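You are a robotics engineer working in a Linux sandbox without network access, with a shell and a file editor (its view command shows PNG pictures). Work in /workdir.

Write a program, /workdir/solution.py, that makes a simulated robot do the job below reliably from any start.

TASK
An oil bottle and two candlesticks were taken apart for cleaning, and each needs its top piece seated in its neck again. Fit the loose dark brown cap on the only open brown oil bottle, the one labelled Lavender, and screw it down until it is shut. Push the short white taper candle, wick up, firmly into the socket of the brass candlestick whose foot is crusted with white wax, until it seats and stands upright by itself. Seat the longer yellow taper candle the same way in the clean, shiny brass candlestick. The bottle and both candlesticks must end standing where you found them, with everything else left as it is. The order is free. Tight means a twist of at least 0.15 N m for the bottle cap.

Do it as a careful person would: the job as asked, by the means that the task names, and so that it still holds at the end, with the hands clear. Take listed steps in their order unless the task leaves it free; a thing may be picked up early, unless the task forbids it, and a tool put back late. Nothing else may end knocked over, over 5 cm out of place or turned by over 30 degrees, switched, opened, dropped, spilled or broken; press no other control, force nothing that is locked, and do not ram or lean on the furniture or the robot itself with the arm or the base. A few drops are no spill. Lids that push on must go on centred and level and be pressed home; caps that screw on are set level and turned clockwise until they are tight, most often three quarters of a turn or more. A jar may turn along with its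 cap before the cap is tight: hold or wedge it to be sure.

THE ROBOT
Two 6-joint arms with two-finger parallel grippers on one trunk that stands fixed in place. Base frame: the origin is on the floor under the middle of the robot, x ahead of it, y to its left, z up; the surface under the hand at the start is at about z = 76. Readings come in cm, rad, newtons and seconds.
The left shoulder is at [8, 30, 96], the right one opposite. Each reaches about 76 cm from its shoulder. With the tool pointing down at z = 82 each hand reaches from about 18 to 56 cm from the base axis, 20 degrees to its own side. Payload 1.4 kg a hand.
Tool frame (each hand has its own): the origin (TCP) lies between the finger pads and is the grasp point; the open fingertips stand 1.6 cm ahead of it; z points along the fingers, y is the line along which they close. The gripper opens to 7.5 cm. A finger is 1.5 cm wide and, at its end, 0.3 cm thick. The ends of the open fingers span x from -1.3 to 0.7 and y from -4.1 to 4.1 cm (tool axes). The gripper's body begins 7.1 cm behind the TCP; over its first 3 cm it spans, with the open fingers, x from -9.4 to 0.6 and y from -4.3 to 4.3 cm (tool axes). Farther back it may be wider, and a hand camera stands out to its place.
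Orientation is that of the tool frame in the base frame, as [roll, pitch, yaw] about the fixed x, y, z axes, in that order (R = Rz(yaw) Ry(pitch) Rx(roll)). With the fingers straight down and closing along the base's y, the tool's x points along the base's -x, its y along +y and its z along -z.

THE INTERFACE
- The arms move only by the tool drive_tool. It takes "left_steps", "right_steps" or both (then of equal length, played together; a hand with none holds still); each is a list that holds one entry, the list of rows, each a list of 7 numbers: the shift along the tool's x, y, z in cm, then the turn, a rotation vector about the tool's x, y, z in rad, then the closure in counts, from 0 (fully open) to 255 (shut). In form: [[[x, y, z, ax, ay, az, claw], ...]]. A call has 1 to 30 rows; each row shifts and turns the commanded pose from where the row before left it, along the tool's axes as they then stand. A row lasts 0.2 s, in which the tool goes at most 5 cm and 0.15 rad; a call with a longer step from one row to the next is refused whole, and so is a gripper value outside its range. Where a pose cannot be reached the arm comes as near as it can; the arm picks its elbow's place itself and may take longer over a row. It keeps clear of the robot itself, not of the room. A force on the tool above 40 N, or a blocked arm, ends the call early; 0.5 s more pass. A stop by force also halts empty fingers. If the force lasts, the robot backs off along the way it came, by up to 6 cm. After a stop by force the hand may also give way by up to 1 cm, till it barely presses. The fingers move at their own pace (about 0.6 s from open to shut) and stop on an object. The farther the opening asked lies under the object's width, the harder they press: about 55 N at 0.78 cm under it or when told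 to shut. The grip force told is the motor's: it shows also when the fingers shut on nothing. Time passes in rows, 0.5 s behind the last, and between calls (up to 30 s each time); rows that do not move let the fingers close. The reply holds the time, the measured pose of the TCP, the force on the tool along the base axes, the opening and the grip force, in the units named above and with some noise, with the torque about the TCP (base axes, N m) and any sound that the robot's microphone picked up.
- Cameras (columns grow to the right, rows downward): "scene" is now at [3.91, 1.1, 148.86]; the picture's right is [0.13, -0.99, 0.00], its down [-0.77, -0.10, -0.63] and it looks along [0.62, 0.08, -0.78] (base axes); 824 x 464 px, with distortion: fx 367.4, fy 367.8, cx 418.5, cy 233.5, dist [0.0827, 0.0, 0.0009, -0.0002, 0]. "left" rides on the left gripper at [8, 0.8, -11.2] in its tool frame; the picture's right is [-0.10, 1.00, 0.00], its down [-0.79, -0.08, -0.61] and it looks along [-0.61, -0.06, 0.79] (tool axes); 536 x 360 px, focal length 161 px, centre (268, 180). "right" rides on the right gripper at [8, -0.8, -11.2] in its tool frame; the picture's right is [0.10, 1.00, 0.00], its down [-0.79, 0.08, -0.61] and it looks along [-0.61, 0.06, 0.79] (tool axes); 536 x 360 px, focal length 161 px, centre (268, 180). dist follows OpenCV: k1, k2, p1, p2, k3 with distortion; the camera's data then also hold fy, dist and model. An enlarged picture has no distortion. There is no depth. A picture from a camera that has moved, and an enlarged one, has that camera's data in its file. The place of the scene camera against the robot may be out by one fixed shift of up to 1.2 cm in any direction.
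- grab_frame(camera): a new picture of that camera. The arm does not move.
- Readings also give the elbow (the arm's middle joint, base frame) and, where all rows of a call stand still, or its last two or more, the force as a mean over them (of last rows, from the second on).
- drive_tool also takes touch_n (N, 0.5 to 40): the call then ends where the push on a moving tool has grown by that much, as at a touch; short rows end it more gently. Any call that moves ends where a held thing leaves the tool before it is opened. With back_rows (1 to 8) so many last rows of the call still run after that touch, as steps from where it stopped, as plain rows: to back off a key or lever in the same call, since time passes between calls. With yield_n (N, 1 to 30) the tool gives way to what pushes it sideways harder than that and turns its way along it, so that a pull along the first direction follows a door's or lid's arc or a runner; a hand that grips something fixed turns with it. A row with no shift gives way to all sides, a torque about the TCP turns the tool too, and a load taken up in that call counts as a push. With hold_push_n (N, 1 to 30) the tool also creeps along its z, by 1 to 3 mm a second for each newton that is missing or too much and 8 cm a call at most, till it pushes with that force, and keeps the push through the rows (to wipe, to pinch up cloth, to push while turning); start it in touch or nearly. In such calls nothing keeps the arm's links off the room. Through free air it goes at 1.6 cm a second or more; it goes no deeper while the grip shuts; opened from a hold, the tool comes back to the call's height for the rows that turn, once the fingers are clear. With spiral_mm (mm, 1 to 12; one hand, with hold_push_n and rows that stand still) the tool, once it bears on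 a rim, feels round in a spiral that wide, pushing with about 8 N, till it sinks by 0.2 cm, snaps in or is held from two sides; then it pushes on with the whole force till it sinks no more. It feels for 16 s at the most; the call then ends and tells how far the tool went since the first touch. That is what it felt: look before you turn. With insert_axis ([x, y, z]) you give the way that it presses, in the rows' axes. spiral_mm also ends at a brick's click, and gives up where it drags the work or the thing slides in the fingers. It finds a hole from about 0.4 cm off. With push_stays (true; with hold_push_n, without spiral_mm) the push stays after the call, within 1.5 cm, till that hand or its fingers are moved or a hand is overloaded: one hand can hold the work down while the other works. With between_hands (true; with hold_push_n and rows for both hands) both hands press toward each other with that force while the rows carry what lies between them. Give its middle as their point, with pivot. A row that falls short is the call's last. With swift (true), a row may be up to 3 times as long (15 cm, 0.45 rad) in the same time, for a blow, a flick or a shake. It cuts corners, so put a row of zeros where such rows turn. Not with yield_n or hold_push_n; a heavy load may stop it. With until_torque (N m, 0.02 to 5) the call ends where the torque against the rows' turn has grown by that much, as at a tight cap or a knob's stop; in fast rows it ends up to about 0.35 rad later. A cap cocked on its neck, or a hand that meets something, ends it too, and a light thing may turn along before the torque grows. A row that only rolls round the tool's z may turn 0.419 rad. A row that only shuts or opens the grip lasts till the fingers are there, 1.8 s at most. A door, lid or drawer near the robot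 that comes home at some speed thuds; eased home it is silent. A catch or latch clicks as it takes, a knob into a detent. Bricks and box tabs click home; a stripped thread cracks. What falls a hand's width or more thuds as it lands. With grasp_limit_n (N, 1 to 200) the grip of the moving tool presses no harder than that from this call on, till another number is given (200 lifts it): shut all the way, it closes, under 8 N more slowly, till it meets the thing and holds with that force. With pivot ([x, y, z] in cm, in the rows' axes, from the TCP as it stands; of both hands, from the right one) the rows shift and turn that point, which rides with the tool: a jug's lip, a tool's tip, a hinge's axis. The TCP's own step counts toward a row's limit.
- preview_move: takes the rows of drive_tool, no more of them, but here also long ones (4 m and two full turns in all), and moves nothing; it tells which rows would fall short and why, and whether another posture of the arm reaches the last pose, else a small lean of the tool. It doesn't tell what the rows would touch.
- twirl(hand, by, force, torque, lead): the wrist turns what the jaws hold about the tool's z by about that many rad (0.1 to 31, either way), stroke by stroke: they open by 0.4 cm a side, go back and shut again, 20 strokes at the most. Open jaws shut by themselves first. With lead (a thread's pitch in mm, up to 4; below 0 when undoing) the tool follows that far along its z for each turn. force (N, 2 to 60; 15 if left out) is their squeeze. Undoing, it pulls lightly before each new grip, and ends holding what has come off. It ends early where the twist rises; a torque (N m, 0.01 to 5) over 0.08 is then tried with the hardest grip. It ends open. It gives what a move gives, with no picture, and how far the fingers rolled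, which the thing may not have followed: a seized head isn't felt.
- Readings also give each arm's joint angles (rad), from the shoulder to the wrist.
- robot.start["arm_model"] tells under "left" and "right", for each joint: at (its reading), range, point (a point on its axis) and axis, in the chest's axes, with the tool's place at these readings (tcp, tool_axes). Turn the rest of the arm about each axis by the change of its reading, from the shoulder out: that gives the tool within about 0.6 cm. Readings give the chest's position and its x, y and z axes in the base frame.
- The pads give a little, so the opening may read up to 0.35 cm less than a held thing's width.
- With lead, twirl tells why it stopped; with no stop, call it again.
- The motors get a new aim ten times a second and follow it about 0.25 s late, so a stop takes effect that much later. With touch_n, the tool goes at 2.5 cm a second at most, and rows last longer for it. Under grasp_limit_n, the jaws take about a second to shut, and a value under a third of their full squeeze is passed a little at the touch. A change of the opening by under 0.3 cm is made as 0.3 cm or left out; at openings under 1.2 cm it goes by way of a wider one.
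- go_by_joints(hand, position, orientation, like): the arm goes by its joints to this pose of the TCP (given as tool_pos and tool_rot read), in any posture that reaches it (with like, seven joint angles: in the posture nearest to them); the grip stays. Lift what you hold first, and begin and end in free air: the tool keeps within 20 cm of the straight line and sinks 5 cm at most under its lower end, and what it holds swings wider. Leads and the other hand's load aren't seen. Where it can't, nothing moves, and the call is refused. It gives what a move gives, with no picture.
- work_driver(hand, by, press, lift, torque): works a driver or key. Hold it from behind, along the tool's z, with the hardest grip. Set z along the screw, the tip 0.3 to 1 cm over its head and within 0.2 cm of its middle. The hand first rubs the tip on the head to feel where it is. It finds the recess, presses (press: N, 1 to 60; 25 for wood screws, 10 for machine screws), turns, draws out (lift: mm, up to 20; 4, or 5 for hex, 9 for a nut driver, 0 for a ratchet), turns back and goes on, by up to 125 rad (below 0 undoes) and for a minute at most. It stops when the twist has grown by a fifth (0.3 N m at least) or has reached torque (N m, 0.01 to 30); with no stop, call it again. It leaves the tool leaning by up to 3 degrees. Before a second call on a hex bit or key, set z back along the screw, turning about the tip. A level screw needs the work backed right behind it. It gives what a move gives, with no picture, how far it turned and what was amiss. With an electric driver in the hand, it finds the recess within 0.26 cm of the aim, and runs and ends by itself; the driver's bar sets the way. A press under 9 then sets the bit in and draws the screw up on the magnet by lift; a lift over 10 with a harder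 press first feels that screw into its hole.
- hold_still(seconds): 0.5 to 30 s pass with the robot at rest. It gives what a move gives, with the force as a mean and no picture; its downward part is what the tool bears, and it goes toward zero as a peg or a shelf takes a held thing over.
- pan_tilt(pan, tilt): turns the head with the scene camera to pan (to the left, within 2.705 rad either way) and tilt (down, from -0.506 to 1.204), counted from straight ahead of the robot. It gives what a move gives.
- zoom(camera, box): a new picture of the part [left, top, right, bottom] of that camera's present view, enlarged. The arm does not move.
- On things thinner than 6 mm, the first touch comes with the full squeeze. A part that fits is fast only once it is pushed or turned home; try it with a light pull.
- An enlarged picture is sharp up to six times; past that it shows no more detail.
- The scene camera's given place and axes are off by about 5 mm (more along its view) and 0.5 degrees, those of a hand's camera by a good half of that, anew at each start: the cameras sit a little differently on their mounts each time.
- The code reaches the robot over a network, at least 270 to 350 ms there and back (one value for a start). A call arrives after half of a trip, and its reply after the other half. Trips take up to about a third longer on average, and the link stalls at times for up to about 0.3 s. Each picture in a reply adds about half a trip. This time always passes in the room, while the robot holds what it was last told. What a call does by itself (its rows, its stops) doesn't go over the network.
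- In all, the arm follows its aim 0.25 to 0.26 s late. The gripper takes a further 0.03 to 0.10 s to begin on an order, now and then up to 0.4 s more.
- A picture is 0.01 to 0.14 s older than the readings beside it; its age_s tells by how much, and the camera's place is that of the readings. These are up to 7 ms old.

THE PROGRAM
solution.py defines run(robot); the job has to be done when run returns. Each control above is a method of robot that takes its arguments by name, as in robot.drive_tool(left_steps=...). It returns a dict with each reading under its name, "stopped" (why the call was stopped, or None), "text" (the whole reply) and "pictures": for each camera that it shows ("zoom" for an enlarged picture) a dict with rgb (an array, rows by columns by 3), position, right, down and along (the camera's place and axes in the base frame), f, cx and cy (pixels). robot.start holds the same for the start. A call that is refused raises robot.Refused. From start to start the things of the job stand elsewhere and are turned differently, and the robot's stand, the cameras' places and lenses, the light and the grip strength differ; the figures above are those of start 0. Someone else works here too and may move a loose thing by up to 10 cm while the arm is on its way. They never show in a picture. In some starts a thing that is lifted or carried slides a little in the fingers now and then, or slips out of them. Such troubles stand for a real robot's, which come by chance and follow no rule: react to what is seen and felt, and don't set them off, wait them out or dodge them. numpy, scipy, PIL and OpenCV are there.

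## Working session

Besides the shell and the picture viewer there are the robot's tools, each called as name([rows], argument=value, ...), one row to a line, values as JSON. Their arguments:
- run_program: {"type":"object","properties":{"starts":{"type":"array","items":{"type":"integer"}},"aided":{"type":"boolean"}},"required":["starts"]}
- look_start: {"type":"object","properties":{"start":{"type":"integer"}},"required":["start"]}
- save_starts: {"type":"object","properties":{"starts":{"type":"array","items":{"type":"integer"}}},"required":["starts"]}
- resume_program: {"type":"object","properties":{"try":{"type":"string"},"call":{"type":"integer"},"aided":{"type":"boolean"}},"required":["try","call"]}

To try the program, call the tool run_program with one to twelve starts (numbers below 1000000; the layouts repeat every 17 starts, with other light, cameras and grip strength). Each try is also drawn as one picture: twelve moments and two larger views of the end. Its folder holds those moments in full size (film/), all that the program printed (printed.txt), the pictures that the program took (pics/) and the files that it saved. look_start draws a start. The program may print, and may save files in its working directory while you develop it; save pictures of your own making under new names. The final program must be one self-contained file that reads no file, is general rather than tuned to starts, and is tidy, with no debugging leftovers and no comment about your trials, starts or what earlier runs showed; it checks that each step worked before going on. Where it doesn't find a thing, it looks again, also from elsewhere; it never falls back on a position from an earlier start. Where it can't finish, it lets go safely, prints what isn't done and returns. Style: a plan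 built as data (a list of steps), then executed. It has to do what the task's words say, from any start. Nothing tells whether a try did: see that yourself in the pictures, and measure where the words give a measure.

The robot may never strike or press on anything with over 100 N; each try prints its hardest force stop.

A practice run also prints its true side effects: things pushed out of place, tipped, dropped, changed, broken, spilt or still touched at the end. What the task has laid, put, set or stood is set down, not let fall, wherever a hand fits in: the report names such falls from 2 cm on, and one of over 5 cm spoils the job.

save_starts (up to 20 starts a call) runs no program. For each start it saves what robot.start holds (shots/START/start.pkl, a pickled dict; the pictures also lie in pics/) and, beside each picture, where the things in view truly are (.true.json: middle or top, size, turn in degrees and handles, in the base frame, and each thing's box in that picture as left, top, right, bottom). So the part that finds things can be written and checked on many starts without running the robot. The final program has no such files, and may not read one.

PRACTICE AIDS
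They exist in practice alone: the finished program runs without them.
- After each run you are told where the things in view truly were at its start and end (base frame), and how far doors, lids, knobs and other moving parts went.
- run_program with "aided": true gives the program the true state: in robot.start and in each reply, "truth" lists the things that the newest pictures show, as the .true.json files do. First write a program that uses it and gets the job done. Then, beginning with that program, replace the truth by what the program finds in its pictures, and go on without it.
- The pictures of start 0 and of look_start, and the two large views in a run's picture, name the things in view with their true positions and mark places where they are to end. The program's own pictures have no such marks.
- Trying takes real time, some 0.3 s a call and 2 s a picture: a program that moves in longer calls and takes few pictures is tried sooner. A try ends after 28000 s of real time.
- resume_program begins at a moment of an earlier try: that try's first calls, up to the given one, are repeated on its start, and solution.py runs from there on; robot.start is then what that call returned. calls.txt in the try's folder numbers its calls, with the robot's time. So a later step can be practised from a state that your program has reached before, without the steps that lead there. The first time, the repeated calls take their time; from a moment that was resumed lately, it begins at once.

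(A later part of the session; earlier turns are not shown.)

```bash
cd /workdir && ls && wc -l p1_motion.py p2_vision.py p3_job.py log.py && cat p1_motion.py
```

```text
__pycache__
a.py
aid.py
build.sh
camerr.py
dry.py
e.py
kin.py
lib.py
lib0.py
log.py
montage.py
p1_motion.py
p2_vision.py
p3_job.py
pics
runs
shots
show.sh
solution.py
start0
t.py
v.py
view
views1.py
  260 p1_motion.py
  423 p2_vision.py
  532 p3_job.py
   52 log.py
 1267 total
"""Caps the lavender oil bottle and seats the two taper candles.

Lengths are in cm, angles in rad and forces in N, in the robot's base frame.
"""
from collections import namedtuple
from functools import partial
from itertools import product

import cv2
import numpy as np
from scipy.spatial.transform import Rotation

UP = np.array([0.0, 0.0, 1.0])
rad = np.radians


class Trouble(Exception):
    """A step did not work out; the message says what was seen or felt."""


def unit(v):
    v = np.asarray(v, float)
    return v / np.linalg.norm(v, axis=-1, keepdims=True)


def turned(vector):
    """The rotation matrix of a rotation vector."""
    return Rotation.from_rotvec(vector).as_matrix()


def turn_of(matrix):
    """The rotation vector of a rotation matrix."""
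    return Rotation.from_matrix(matrix).as_rotvec()


def level(angle):
    """The horizontal unit vector with this heading."""
    return np.array([np.cos(angle), np.sin(angle), 0.0])


def heading_of(v):
    return np.arctan2(v[1], v[0])


def wrapped(angle):
    return (angle + np.pi) % (2 * np.pi) - np.pi


def at_height(p, z):
    return np.array([p[0], p[1], z], float)


def attitude(heading, pitch):
    """Tool axes with the fingers pitched down, closing level, and the camera underneath."""
    z = np.cos(pitch) * level(heading) - np.sin(pitch) * UP
    y = level(heading + np.pi / 2)
    return np.c_[np.cross(y, z), y, z]


# ---------------------------------------------------------------- the arms

UPPER_ARM, FOREARM, WRIST_LINK = 26.40, 25.23, 7.39
ELBOW_BEND = 0.240
TCP_FROM_WRIST = np.array([4.37, 0.0, 16.64])
JOINT_LOW = np.array([-2.58, -1.535, 0.28, -1.535, 0.035, -2.059])
JOINT_HIGH = np.array([2.58, 2.059, 3.054, 1.535, 3.106, 2.059])
STIFFNESS = np.array([80.0, 80.0, 80.0, 10.0, 10.0, 10.0])       # N m per rad
FRICTION_LAG = np.array([5.0, 13.0, 7.0, 5.0, 5.0, 6.0]) * 1e-3  # rad
FULL_OPENING = 7.5


class Arm:
    """One arm: its kinematics, its readings, and moves that make up for joint friction."""

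    def __init__(self, body, side):
        self.body, self.side = body, side
        self.sign = 1 if side == "left" else -1
        self.base = np.array([6.0, 30.0 * self.sign, 96.0])
        self.read(body.robot.start)
        self.command = (self.p, self.R)
        self.goal = self.q
        self.claw = 0.0
        self.way = np.zeros(6)
        self.lag = np.array([-FRICTION_LAG, FRICTION_LAG])

    def read(self, reply):
        self.p = np.array(reply[self.side + "_tool_pos"], float)
        self.R = Rotation.from_euler("xyz", reply[self.side + "_tool_rot"]).as_matrix()
        self.force = np.array(reply[self.side + "_force"], float)
        self.torque = np.array(reply[self.side + "_torque"], float)
        self.opening = reply[self.side + "_gripper_width"]
        self.q = self.joints(self.p, self.R)

    def joints(self, p, R):
        """Joint angles for a tool pose; the elbow's is out of range if it is too far."""
        wrist = p - R @ TCP_FROM_WRIST - self.base
        yaw = heading_of(wrist)
        out, side, z = level(yaw), level(yaw + np.pi / 2), R[:, 2]
        link = unit(z - (z @ side) * side)
        x0 = np.cross(side, link)
        roll = np.arctan2(R[:, 0] @ np.cross(z, x0), R[:, 0] @ x0)
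        end = wrist - WRIST_LINK * link
        r, h = end @ out - 2.0, end[2]
        cosine = (r * r + h * h - UPPER_ARM ** 2 - FOREARM ** 2) / (2 * UPPER_ARM * FOREARM)
        bend = np.arccos(np.clip(cosine, -1, 1))
        rise = np.arctan2(h, r) + np.arctan2(FOREARM * np.sin(bend),
                                             UPPER_ARM + FOREARM * np.cos(bend))
        pitch = np.arctan2(-link[2], link @ out)
        return np.array([-self.sign * yaw, np.pi / 2 - rise, bend + ELBOW_BEND,
                         pitch + rise - bend - ELBOW_BEND,
                         np.pi / 2 + self.sign * np.arcsin(np.clip(z @ side, -1, 1)),
                         -self.sign * roll])

    def chain(self, q):
        """Elbow, end of the forearm, wrist and tool axes at these joint angles."""
        yaw = -self.sign * q[0]
        out, side = level(yaw), level(yaw + np.pi / 2)
        rise = np.pi / 2 - q[1]
        upper, fore, link = (np.cos(a) * out + np.sin(a) * UP for a in
                             (rise, rise - q[2] + ELBOW_BEND, rise - q[2] - q[3]))
        elbow = self.base + 2.0 * out + UPPER_ARM * upper
        end = elbow + FOREARM * fore
        swing, roll = self.sign * (q[4] - np.pi / 2), -self.sign * q[5]
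        z = np.cos(swing) * link + np.sin(swing) * side
        x0 = np.cross(side, link)
        x = np.cos(roll) * x0 + np.sin(roll) * np.cross(z, x0)
        return elbow, end, end + WRIST_LINK * link, np.c_[x, np.cross(z, x), z]

    def pose(self, q):
        _, _, wrist, R = self.chain(q)
        return wrist + R @ TCP_FROM_WRIST, R

    def jacobian(self, q):
        """Shift (m) and turn of the tool for each joint's turn."""
        p, R = self.pose(q)
        moved = [self.pose(q + step) for step in np.eye(6) * 1e-5]
        return np.array([np.r_[(p2 - p) / 100, turn_of(R2 @ R.T)] for p2, R2 in moved]).T / 1e-5

    @staticmethod
    def leeway(q):
        """How far the joints are from their nearest limit."""
        return min(np.min(q - JOINT_LOW), np.min(JOINT_HIGH - q))

    def send(self, commands, **options):
        """Plays joint commands, a row each; after a stop the arm aims where it stands."""
        rows = []
        p, R = self.command
        for q in commands:
            p2, R2 = self.pose(np.clip(q, JOINT_LOW + 0.005, JOINT_HIGH - 0.005))
            turn = turn_of(R.T @ R2)
            n = int(max(np.linalg.norm(p2 - p) / 4.9, np.linalg.norm(turn) / 0.148)) + 1
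            for k in range(n):
                shift = (R @ turned(turn * k / n)).T @ (p2 - p) / n
                rows.append([float(v) for v in (*shift, *turn / n, self.claw)])
            p, R = p2, R2
        self.command = (p, R)
        for first in range(0, len(rows), 30):
            steps = {self.side + "_steps": [rows[first:first + 30]]}
            reply = self.body.call("drive_tool", **steps, **options)
            if reply["stopped"]:
                self.command, self.goal, self.way = (self.p, self.R), self.q, np.zeros(6)
                return reply["stopped"]
        return None

    def lead(self):
        """What has to be added to the joint angles to overcome friction."""
        return self.lag.mean(0) + self.way * (self.lag[1] - self.lag[0]) / 2

    def commands(self, path, last):
        """The commands that take the joints along a path against their friction."""
        commands = []
        for q in path:
            moving = np.abs(q - last) > 4e-4
            self.way = np.where(moving, np.sign(q - last), self.way)
            last = np.where(moving, q, last)
            commands.append(q + self.lead())
        self.goal = path[-1]
        return commands

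    def follow(self, path, free=True):
        """Goes along joint angles. Moves in free air also teach each joint's lag."""
        stopped = self.send(self.commands(path, self.q if free else self.goal))
        if stopped:
            raise Trouble(f"the {self.side} arm was stopped: {stopped}")
        if free:
            miss = np.clip(self.goal - self.q, -0.02, 0.02)
            for row, way in enumerate((-1, 1)):
                self.lag[row] += np.where(self.way == way, 0.4 * miss, 0)

    def twist(self, path, torque):
        """Goes along a turning path until it ends or meets that torque."""
        return self.send(self.commands(path, self.goal), until_torque=torque)

    def press(self, force, point):
        """Bears on a point with this force for a moment, by aiming each joint beyond its place."""
        wrench = np.r_[force, np.cross(point - self.p, force) / 100]
        beyond = self.jacobian(self.q).T @ wrench / STIFFNESS
        q = self.q
        self.send([q + share * beyond for share in
                   np.r_[np.linspace(0.1, 1, 7), 1, 1, 1, np.linspace(0.8, 0, 5)]])
        self.goal, self.way = q, np.zeros(6)

    def eased(self, q0, q1, speed):
        """Shares of the way between two postures, one a row, slow at both ends."""
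        (p0, R0), (p1, R1) = self.pose(q0), self.pose(q1)
        length = max(np.linalg.norm(p1 - p0), 25 * np.linalg.norm(turn_of(R1 @ R0.T)),
                     25 * np.abs(q1 - q0).max())
        n = int(length / (0.2 * speed) + min(length, 2.0)) + 1
        t = np.arange(1, n + 1) / n
        return t - 0.6 * np.sin(2 * np.pi * t) / (2 * np.pi)

    def swing_path(self, q0, q1, speed=12.0):
        return [q0 + s * (q1 - q0) for s in self.eased(q0, q1, speed)]

    def line_path(self, q0, p1, R1, speed=8.0):
        p0, R0 = self.pose(q0)
        turn = turn_of(R1 @ R0.T)
        return [self.joints(p0 + s * (p1 - p0), turned(s * turn) @ R0)
                for s in self.eased(q0, self.joints(p1, R1), speed)]

    def aim(self):
        return self.pose(self.goal)

    def line(self, p, R=None, speed=8.0, free=True):
        """Takes the TCP straight to p."""
        R = self.aim()[1] if R is None else R
        path = self.line_path(self.q if free else self.goal, p, R, speed)
        if min(map(self.leeway, path)) < 0:
            raise Trouble(f"the {self.side} arm does not reach {np.round(p, 1)}")
        self.follow(path, free)

    def settle(self, within=0.1, tries=3):
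        """Creeps up on the present goal until the readings agree with it."""
        for _ in range(tries):
            if np.linalg.norm(self.p - self.aim()[0]) < within:
                return
            self.follow([self.goal] * 2)

    def fingers(self, opening, force=200):
        """Sets the opening; zero shuts the fingers with the given force."""
        self.claw = 255 * (1 - opening / FULL_OPENING)
        self.send([self.joints(*self.command)], grasp_limit_n=force)
        return self.opening


class Body:
    """The robot, with both arms' readings kept up to date."""

    def __init__(self, robot):
        self.robot, self.reply = robot, robot.start
        self.left, self.right = Arm(self, "left"), Arm(self, "right")

    def call(self, control, **arguments):
        reply = getattr(self.robot, control)(**arguments)
        if "left_tool_pos" in reply:
            self.reply = reply
            self.left.read(reply)
            self.right.read(reply)
        return reply
```

```bash
cd /workdir && cat p2_vision.py
```

```text
# ---------------------------------------------------------------- the things

TABLE = 76.0
WORK_AREA = np.array([[22, -52, TABLE], [78, 52, TABLE + 8]])

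# Bounds on red, green over red, and blue over red.
COLOURS = {
    "white": ((105, 300), (0.84, 1.05), (0.66, 1.00)),
    "yellow": ((105, 300), (0.76, 0.95), (0.25, 0.58)),
    "brass": ((70, 300), (0.62, 0.90), (0.10, 0.55)),
    "label": ((55, 280), (0.70, 0.95), (0.36, 0.70)),
    "glass": ((-20, 100), (0.65, 1.10), (0.56, 1.20)),
    "amber": ((45, 300), (0.40, 0.82), (-0.10, 0.38)),
    "brown": ((0, 85), (0.42, 0.82), (0.15, 0.80)),
}


class Shape:
    """A solid of revolution.

    profile: (height, radius) from the foot up; rings: circles that show as edges;
    paint: (from, to, share of the radius, colour); sides: the heights between which its
    outline is round enough to go by.
    """

    def __init__(self, profile, rings, paint, sides=(0, np.inf)):
        self.h, self.r = np.array(profile, float).T
        self.height = self.h[-1]
        self.rings, self.paint, self.sides = rings, paint, sides

    def radius(self, h):
        return np.interp(h, self.h, self.r, left=0, right=0)

    def hides(self, foot, axis, points, eye):
        """Which of the points lie behind this solid."""
        reach = np.geomspace(0.15, 15, 28)[:, None]
        probes = points[:, None] + reach * unit(eye - points)[:, None] - foot
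        h = probes @ axis
        out = np.sqrt(np.maximum((probes ** 2).sum(-1) - h ** 2, 0))
        return (out < self.radius(h) - 0.03).any(1)

    def outline(self, foot, axis, eye, step):
        """Points on the edges that the eye sees, and the edges' directions there."""
        rise = (eye - foot) @ axis
        toward = eye - foot - rise * axis
        far, front = np.linalg.norm(toward), unit(toward)
        aside = np.cross(axis, front)
        h = np.arange(self.sides[0] + 0.15, min(self.sides[1], self.height) - 0.1, step)
        r, slope = self.radius(h), (self.radius(h + 0.04) - self.radius(h - 0.04)) / 0.08
        cosine = (r + slope * (rise - h)) / far
        h, r, slope, cosine = (v[np.abs(cosine) < 0.97, None] for v in (h, r, slope, cosine))
        points, tangents = [], []
        for sign in (-1, 1):
            out = cosine * front + sign * np.sqrt(1 - cosine ** 2) * aside
            points.append(foot + h * axis + r * out)
            tangents.append(np.cross(out - slope * axis, points[-1] - eye))
        for h, r in self.rings:
            angle = np.linspace(0, 2 * np.pi, int(5 * r / step) + 4, endpoint=False)[:, None]
            out = np.cos(angle) * front + np.sin(angle) * aside
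            points.append(foot + h * axis + r * out)
            tangents.append(np.cross(axis, out))
        points, tangents = np.vstack(points), unit(np.vstack(tangents))
        seen = ~self.hides(foot, axis, points, eye)
        return points[seen], tangents[seen]

    def spots(self, foot, axis, eye):
        """For each colour, points on the side that faces the eye."""
        front = unit(eye - foot - (eye - foot) @ axis * axis)
        outs = [turned(angle * axis) @ front for angle in (-0.5, 0, 0.5)]
        return [(colour, np.array([foot + h * axis + share * self.radius(h) * out
                                   for h in np.linspace(low, high, 5) for out in outs]))
                for low, high, share, colour in self.paint]


def taper(length, colour):
    return Shape([(0, 0.98), (0.1, 1.05), (length - 0.25, 0.91), (length, 0.76)],
                 [(0.02, 0.98), (length - 0.02, 0.76)], [(0.5, length - 0.5, 1, colour)])


BOTTLE = Shape([(0, 1.5), (0.25, 1.7), (5.3, 1.7), (5.6, 1.57), (5.9, 1.4), (6.15, 1.1),
                (6.35, 0.91), (8, 0.92)],
               [(0.47, 1.7), (5.23, 1.7), (8, 0.93), (8, 0.66)],
               [(0.9, 4.8, 1, "label"), (5.5, 7.7, 1, "glass")])
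CAP = Shape([(0, 1.34), (0.55, 1.35), (0.58, 1.32), (2.2, 1.32)],
            [(0, 1.34), (0.17, 1.35), (0.55, 1.35), (2.15, 1.33)],
            [(0.3, 0.42, 1, "amber"), (0.8, 1.9, 1, "brown"), (2.2, 2.2, 0.3, "glass")])
CANDLESTICK = Shape([(0, 5.2), (0.7, 5.2), (2.5, 2.2), (3.5, 1.7), (5.5, 1.6), (6.5, 1.4), (8, 1.6),
                     (9, 1.55), (10, 1.35), (11.4, 0.72), (11.8, 1.0), (12.2, 1.3), (12.6, 0.8),
                     (12.9, 0.9), (13.2, 1.45), (15.1, 1.45), (15.65, 2.15), (15.8, 2.15)],
                    [(15.8, 2.15), (15.8, 1.15)],
                    [(8, 10.5, 1, "brass"), (15.8, 15.8, 0.77, "brass")], sides=(6.5, 15.2))


class Thing:
    """Where a thing is: its foot and axis, kept in the hand's axes while it is held."""

    def __init__(self, name, shape):
        self.name, self.shape = name, shape
        self.holder = self.where = None

    def frame(self):
        return (self.holder.p, self.holder.R) if self.holder else (np.zeros(3), np.eye(3))

    def place(self, foot, axis):
        p, R = self.frame()
        self.where = (foot - p) @ R, axis @ R

    @property
    def axis(self):
        return self.frame()[1] @ self.where[1]

    def at(self, height):
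        p, R = self.frame()
        return p + R @ (self.where[0] + height * self.where[1])

    @property
    def middle(self):
        return self.at(self.shape.height / 2)

    def balls(self):
        """Spheres (x, y, z, radius) that stand for it when room is checked."""
        heights = np.linspace(0.9, self.shape.height - 0.9, int(self.shape.height / 1.2) + 1)
        balls = [np.r_[self.at(h), min(self.shape.radius([h - 0.9, h, h + 0.9]).max(), 2.2)]
                 for h in heights]
        if self.shape.r[0] > 2.2:
            balls += [np.r_[self.at(0.3) + self.shape.r[0] * level(angle), 1.2]
                      for angle in np.arange(16) * np.pi / 8]
        return np.array(balls)

    def pass_to(self, holder):
        foot, axis = self.at(0), self.axis
        self.holder = holder
        self.place(foot, axis)


# ---------------------------------------------------------------- seeing

ON_TABLE = np.array([1, 1, 0.03, 0.01, 0.01, 0.08])


class Camera:
    """A camera's place and lens."""

    def __init__(self, data):
        self.eye = np.array(data["position"], float)
        self.axes = np.c_[data["right"], data["down"], data["along"]]
        self.f, self.centre = data["f"], np.array([data["cx"], data["cy"]])
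        self.bulge = data["dist"][0] if "dist" in data else 0.0
        self.size = np.array(data["rgb"].shape[1::-1])

    def project(self, points):
        v = (points - self.eye) @ self.axes
        v = v[..., :2] / np.maximum(v[..., 2:], 0.5)
        return v * (1 + self.bulge * (v ** 2).sum(-1, keepdims=True)) * self.f + self.centre

    def ray(self, pixel):
        return self.axes @ np.r_[(pixel - self.centre) / self.f, 1]

    def scale(self, point):
        """Pixels for a centimetre at that point."""
        return self.f / max((point - self.eye) @ self.axes[:, 2], 2)

    def inside(self, pixels):
        return ((pixels > 2) & (pixels < self.size - 3)).all(-1)

    def box_around(self, points, margin):
        """The part of the view, in the view's own proportions, that shows these points."""
        pixels = self.project(points)
        low, high = pixels.min(0), pixels.max(0)
        half = (high - low) / 2 + margin * self.scale(points.mean(0))
        half = np.clip((half / self.size).max(), 1 / 12, 0.5) * self.size
        middle = np.clip((low + high) / 2, half, self.size - half)
        return [float(v) for v in (*(middle - half), *(middle + half))]


class Picture(Camera):
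    """A picture, in which shapes are searched for and fitted by their edges and colours."""

    def __init__(self, data):
        super().__init__(data)
        self.rgb = cv2.GaussianBlur(np.asarray(data["rgb"], np.float32), (0, 0), 0.9)
        self.fields, self.tints = {}, {}

    def reduced(self, shrink):
        return cv2.GaussianBlur(self.rgb, (0, 0), 0.45 * shrink)[::shrink, ::shrink]

    def field(self, shrink):
        """Edge strength (up to one) and doubled direction, as complex numbers."""
        if shrink not in self.fields:
            gy, gx = np.gradient(np.log(self.reduced(shrink) + 12), axis=(0, 1))
            doubled = ((gx + 1j * gy) ** 2).sum(-1)
            floor = 6 * np.median(np.abs(doubled)) + 1e-3
            self.fields[shrink] = (doubled / (np.abs(doubled) + floor)).astype(np.complex64)
        return self.fields[shrink]

    def tint(self, colour):
        """How well each pixel has this colour."""
        if colour not in self.tints:
            red, green, blue = np.moveaxis(self.rgb + 1, -1, 0)
            fits = 1
            for value, (low, high), soft in zip((red, green / red, blue / red), COLOURS[colour],
                                                (25, 0.05, 0.08)):
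                fits = fits * np.clip(np.minimum(value - low, high - value) / soft + 0.5, 0, 1)
            self.tints[colour] = fits
        return self.tints[colour]

    def edges(self, shape, foot, axis, step, others=()):
        """The shape's visible edge points, their pixels, and their normals in the picture."""
        points, tangents = shape.outline(foot, axis, self.eye, step)
        pixels = self.project(points)
        along = unit(self.project(points + 0.01 * tangents) - pixels + 1e-9)
        seen = self.inside(pixels)
        for other in others:
            seen &= ~other.shape.hides(other.at(0), other.axis, points, self.eye)
        return points[seen], pixels[seen], along[seen, ::-1] * [1, -1]

    def scan(self, shape, foot, axis, reach, grain, others=()):
        """The best match among shifts across the picture: its score and its shift in pixels."""
        scale = self.scale(foot + axis * shape.height / 2)
        shrink = max(1, int(round(grain * scale)))
        n = int(reach * scale / shrink)

        def windows(image, pixels):
            padded = np.pad(image, n + 1)
            u, v = np.rint(np.clip(pixels, 0, self.size - 1) / shrink).astype(int).T + 1
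            view = np.lib.stride_tricks.sliding_window_view(padded, (2 * n + 1,) * 2)
            return view[np.minimum(v, len(view) - 1), np.minimum(u, view.shape[1] - 1)]

        painted = np.mean(
            [windows(self.tint(colour)[::shrink, ::shrink], self.project(points)).mean(0)
             for colour, points in shape.spots(foot, axis, self.eye)], 0)
        if painted.max() < 0.15:
            return 0, np.zeros(2)
        _, pixels, normals = self.edges(shape, foot, axis, 0.35, others)
        if len(pixels) < 8:
            return 0, np.zeros(2)
        facing = ((normals @ [1, -1j]) ** 2).astype(np.complex64)
        score = np.tensordot(facing, windows(self.field(shrink), pixels), 1).real / len(pixels)
        score *= 0.4 + 0.6 * painted
        v, u = np.unravel_index(score.argmax(), score.shape)
        return score.max(), (np.array([u, v]) - n) * shrink

    def offsets(self, pixels, normals, span):
        """How far along each normal the nearest clear edge lies, and how clear it is."""
        t = np.arange(-2 * span - 2, 2 * span + 3) * 0.75
        line = pixels[:, None] + t[:, None] * normals[:, None]
        aside = (normals[:, ::-1] * [1, -1])[:, None]
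        colour = sum(cv2.remap(self.rgb, (line + k * aside).astype(np.float32), None,
                               cv2.INTER_LINEAR, borderMode=cv2.BORDER_REPLICATE)
                     for k in (-2, 0, 2)) / 3
        slope = np.linalg.norm(colour[:, 2:] - colour[:, :-2], axis=-1)
        before, here, after = slope[:, :-2], slope[:, 1:-1], slope[:, 2:]
        contrast = here / (colour[:, 2:-2].mean(-1) + 25)
        clear = contrast ** 2 / (contrast ** 2 + 0.08 ** 2) * (here >= np.maximum(before, after))
        found = t[2:-2] + 0.375 * (after - before) / np.maximum(2 * here - before - after, 1e-3)
        best = (clear * np.exp(-0.5 * (t[2:-2] / span) ** 2)).argmax(1)
        rows = np.arange(len(pixels))
        return np.clip(found[rows, best], t[0], t[-1]), clear[rows, best]

    def fit(self, shape, start, expected, doubt, others=()):
        """Draws the shape onto the picture's edges; gives its score, foot and axis.

        doubt: how far it may be from the expected pose, in shifts and turns about x, y, z.
        """
        (foot, axis), half = start, shape.height / 2
        for span in (6, 6, 4, 4, 3, 3, 2, 2):
            points, pixels, normals = self.edges(shape, foot, axis, 0.15, others)
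            if len(points) < 20:
                return 0, foot, axis
            offset, clear = self.offsets(pixels, normals, span)
            middle = foot + half * axis
            moves = [*np.eye(3), *(np.cross(a, points - middle) for a in np.eye(3))]
            J = np.array([((self.project(points + 1e-3 * move) - pixels) * normals).sum(1)
                          for move in moves]).T / 1e-3
            astray = np.r_[middle - expected[0] - half * expected[1], np.cross(expected[1], axis)]
            step = np.zeros(6)
            for _ in range(4):
                weight = 0.1 * clear / (1 + ((offset - J @ step) / (0.4 * span)) ** 2) ** 2
                step = np.linalg.solve((J.T * weight) @ J + np.diag(1 / doubt ** 2),
                                       (J.T * weight) @ offset - astray / doubt ** 2)
            axis = turned(step[3:]) @ axis
            foot = middle + step[:3] - half * axis
        return self.rate(shape, foot, axis, others), foot, axis

    def rate(self, shape, foot, axis, others=()):
        """How well the picture bears out this pose, from 0 to 1."""
        _, pixels, normals = self.edges(shape, foot, axis, 0.15, others)
        if len(pixels) < 20:
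            return 0
        u, v = np.rint(pixels).astype(int).T
        edges = (self.field(1)[v, u] * (normals @ [1, -1j]) ** 2).real.mean()
        return edges * (0.4 + 0.6 * np.mean([self.share(colour, points) for colour, points
                                             in shape.spots(foot, axis, self.eye)]))

    def share(self, colour, points):
        """The share of these points that shows the colour."""
        u, v = np.rint(np.clip(self.project(points), 0, self.size - 1)).astype(int).T
        return self.tint(colour)[v, u].mean()

    def locate(self, shape, foot, axis, doubt, others=()):
        """Finds a shape near its expected pose; gives its score, foot and axis."""
        half = shape.height / 2
        middle = foot + half * axis
        sight = unit(middle - self.eye)
        reach, tilt = 2 * doubt[:3].max(), 2 * doubt[3:].max()
        trials = []
        for depth in spread(reach, 0.07 * np.linalg.norm(middle - self.eye)):
            for angle in spread(tilt, 0.25 / half):
                centre, leaning = middle + depth * sight, turned(angle * sight) @ axis
                score, shift = self.scan(shape, centre - half * leaning, leaning, reach, 0.12,
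                                         others)
                centre = centre + self.axes[:, :2] @ shift / self.scale(centre)
                trials.append((score, centre - half * leaning, leaning))
        trials.sort(key=lambda trial: -trial[0])
        return max((self.fit(shape, trial[1:], (foot, axis), doubt, others)
                    for trial in trials[:4]), key=lambda fitted: fitted[0])

    def sweep(self, shape, axes, height):
        """Likely poses of a shape anywhere on the table, with its middle at this height."""
        half, trials = shape.height / 2, []
        for x in np.arange(WORK_AREA[0, 0] + 4, WORK_AREA[1, 0], 8):
            for y in np.arange(WORK_AREA[0, 1] + 4, WORK_AREA[1, 1], 8):
                tile = np.array([x, y, height])
                if not self.inside(self.project(tile)):
                    continue
                for axis in axes:
                    score, shift = self.scan(shape, tile - half * axis, axis, 5, 0.25)
                    ray = self.ray(self.project(tile) + shift)
                    trials.append((score, self.eye + ray * (height - self.eye[2]) / ray[2], axis))
        best = []
        for score, middle, axis in sorted(trials, key=lambda trial: -trial[0]):
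            if len(best) < 6 and score > 0 and all(np.linalg.norm(middle - other) > 3
                                                   for other, _ in best):
                best.append((middle, axis))
        poses = [(middle - half * axis, axis) for middle, axis in best]
        return sorted((self.fit(shape, pose, pose, ON_TABLE) for pose in poses),
                      key=lambda fitted: -fitted[0])


def spread(reach, step):
    """Evenly spaced values around zero."""
    n = int(reach / step + 0.5)
    return np.arange(-n, n + 1) * step


def doubt(shift, tilt):
    """How far a pose may be off, in cm and degrees."""
    return np.r_[[shift] * 3, [rad(tilt)] * 3]


class Eyes:
    """The three cameras. An arm stands for its hand's camera, None for the head's."""

    SURE = 0.4

    def __init__(self, body):
        self.body = body
        pictures = body.robot.start["pictures"]
        self.cameras = {arm: Camera(pictures[arm.side]) for arm in (body.left, body.right)}
        self.mounts = {arm: ((camera.eye - arm.p) @ arm.R, arm.R.T @ camera.axes)
                       for arm, camera in self.cameras.items()}
        self.cameras[None] = Camera(pictures["scene"])

    def turn_head(self, pan, tilt):
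        self.body.call("pan_tilt", pan=pan, tilt=tilt)
        reply = self.body.call("grab_frame", camera="scene")
        self.cameras[None] = Camera(reply["pictures"]["scene"])

    def picture(self, arm, points, margin):
        """An enlarged picture that shows these points with a margin around them."""
        camera = self.cameras[arm]
        if arm:
            place, axes = self.mounts[arm]
            camera.eye, camera.axes = arm.p + arm.R @ place, arm.R @ axes
        reply = self.body.call("zoom", camera=arm.side if arm else "scene",
                               box=camera.box_around(np.array(points), margin))
        return Picture(reply["pictures"]["zoom"])

    def find(self, picture, thing, doubt, others=()):
        """Updates a thing's place from the picture, if it is there."""
        score, foot, axis = picture.locate(thing.shape, thing.at(0), thing.axis, doubt, others)
        if score < self.SURE:
            raise Trouble(f"the {thing.name} is not seen where it was")
        thing.place(foot, axis)

    def look(self, arm, thing, doubt, others=()):
        ends = [thing.at(0), thing.at(thing.shape.height)]
        picture = self.picture(arm, ends, thing.shape.r.max() + 2 * doubt[0])
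        self.find(picture, thing, doubt, others)

    def confirmed(self, shape, candidates, count):
        """The first candidates that a close look bears out, each with its picture."""
        found = []
        for _, foot, axis in candidates[:count + 3]:
            top = foot + shape.height * axis
            picture = self.picture(None, [foot, top], shape.r.max() + 1.5)
            poses = [(foot, axis)] if axis[2] > 0.5 else [(foot, axis), (top, -axis)]
            score, foot, axis = max((picture.locate(shape, *pose, ON_TABLE) for pose in poses),
                                    key=lambda fitted: fitted[0])
            if score > self.SURE + 0.05:
                found.append((foot, axis, picture))
            if len(found) == count:
                break
        return found

    def overview(self):
        (x0, y0, z0), (x1, y1, z1) = WORK_AREA
        return self.picture(None, [(x0, y0, z0), (x0, y1, z0), (x1, y0, z1), (x1, y1, z1)], 0)

    def find_standing(self, overview, shape, count=1):
        return self.confirmed(shape, overview.sweep(shape, [UP], TABLE + shape.height / 2), count)

    def find_lying(self, overview, shape):
        axes = [level(angle) for angle in np.arange(18) * np.pi / 18]
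        return self.confirmed(shape, overview.sweep(shape, axes, TABLE + shape.r.max()), 1)


def waxiness(foot, _, picture):
    """How much of a candlestick's foot is white."""
    return picture.share("white", np.array([foot + 1.3 * UP + r * level(angle) for r in (2.8, 3.6)
                                            for angle in np.linspace(0, 2 * np.pi, 40)]))
```

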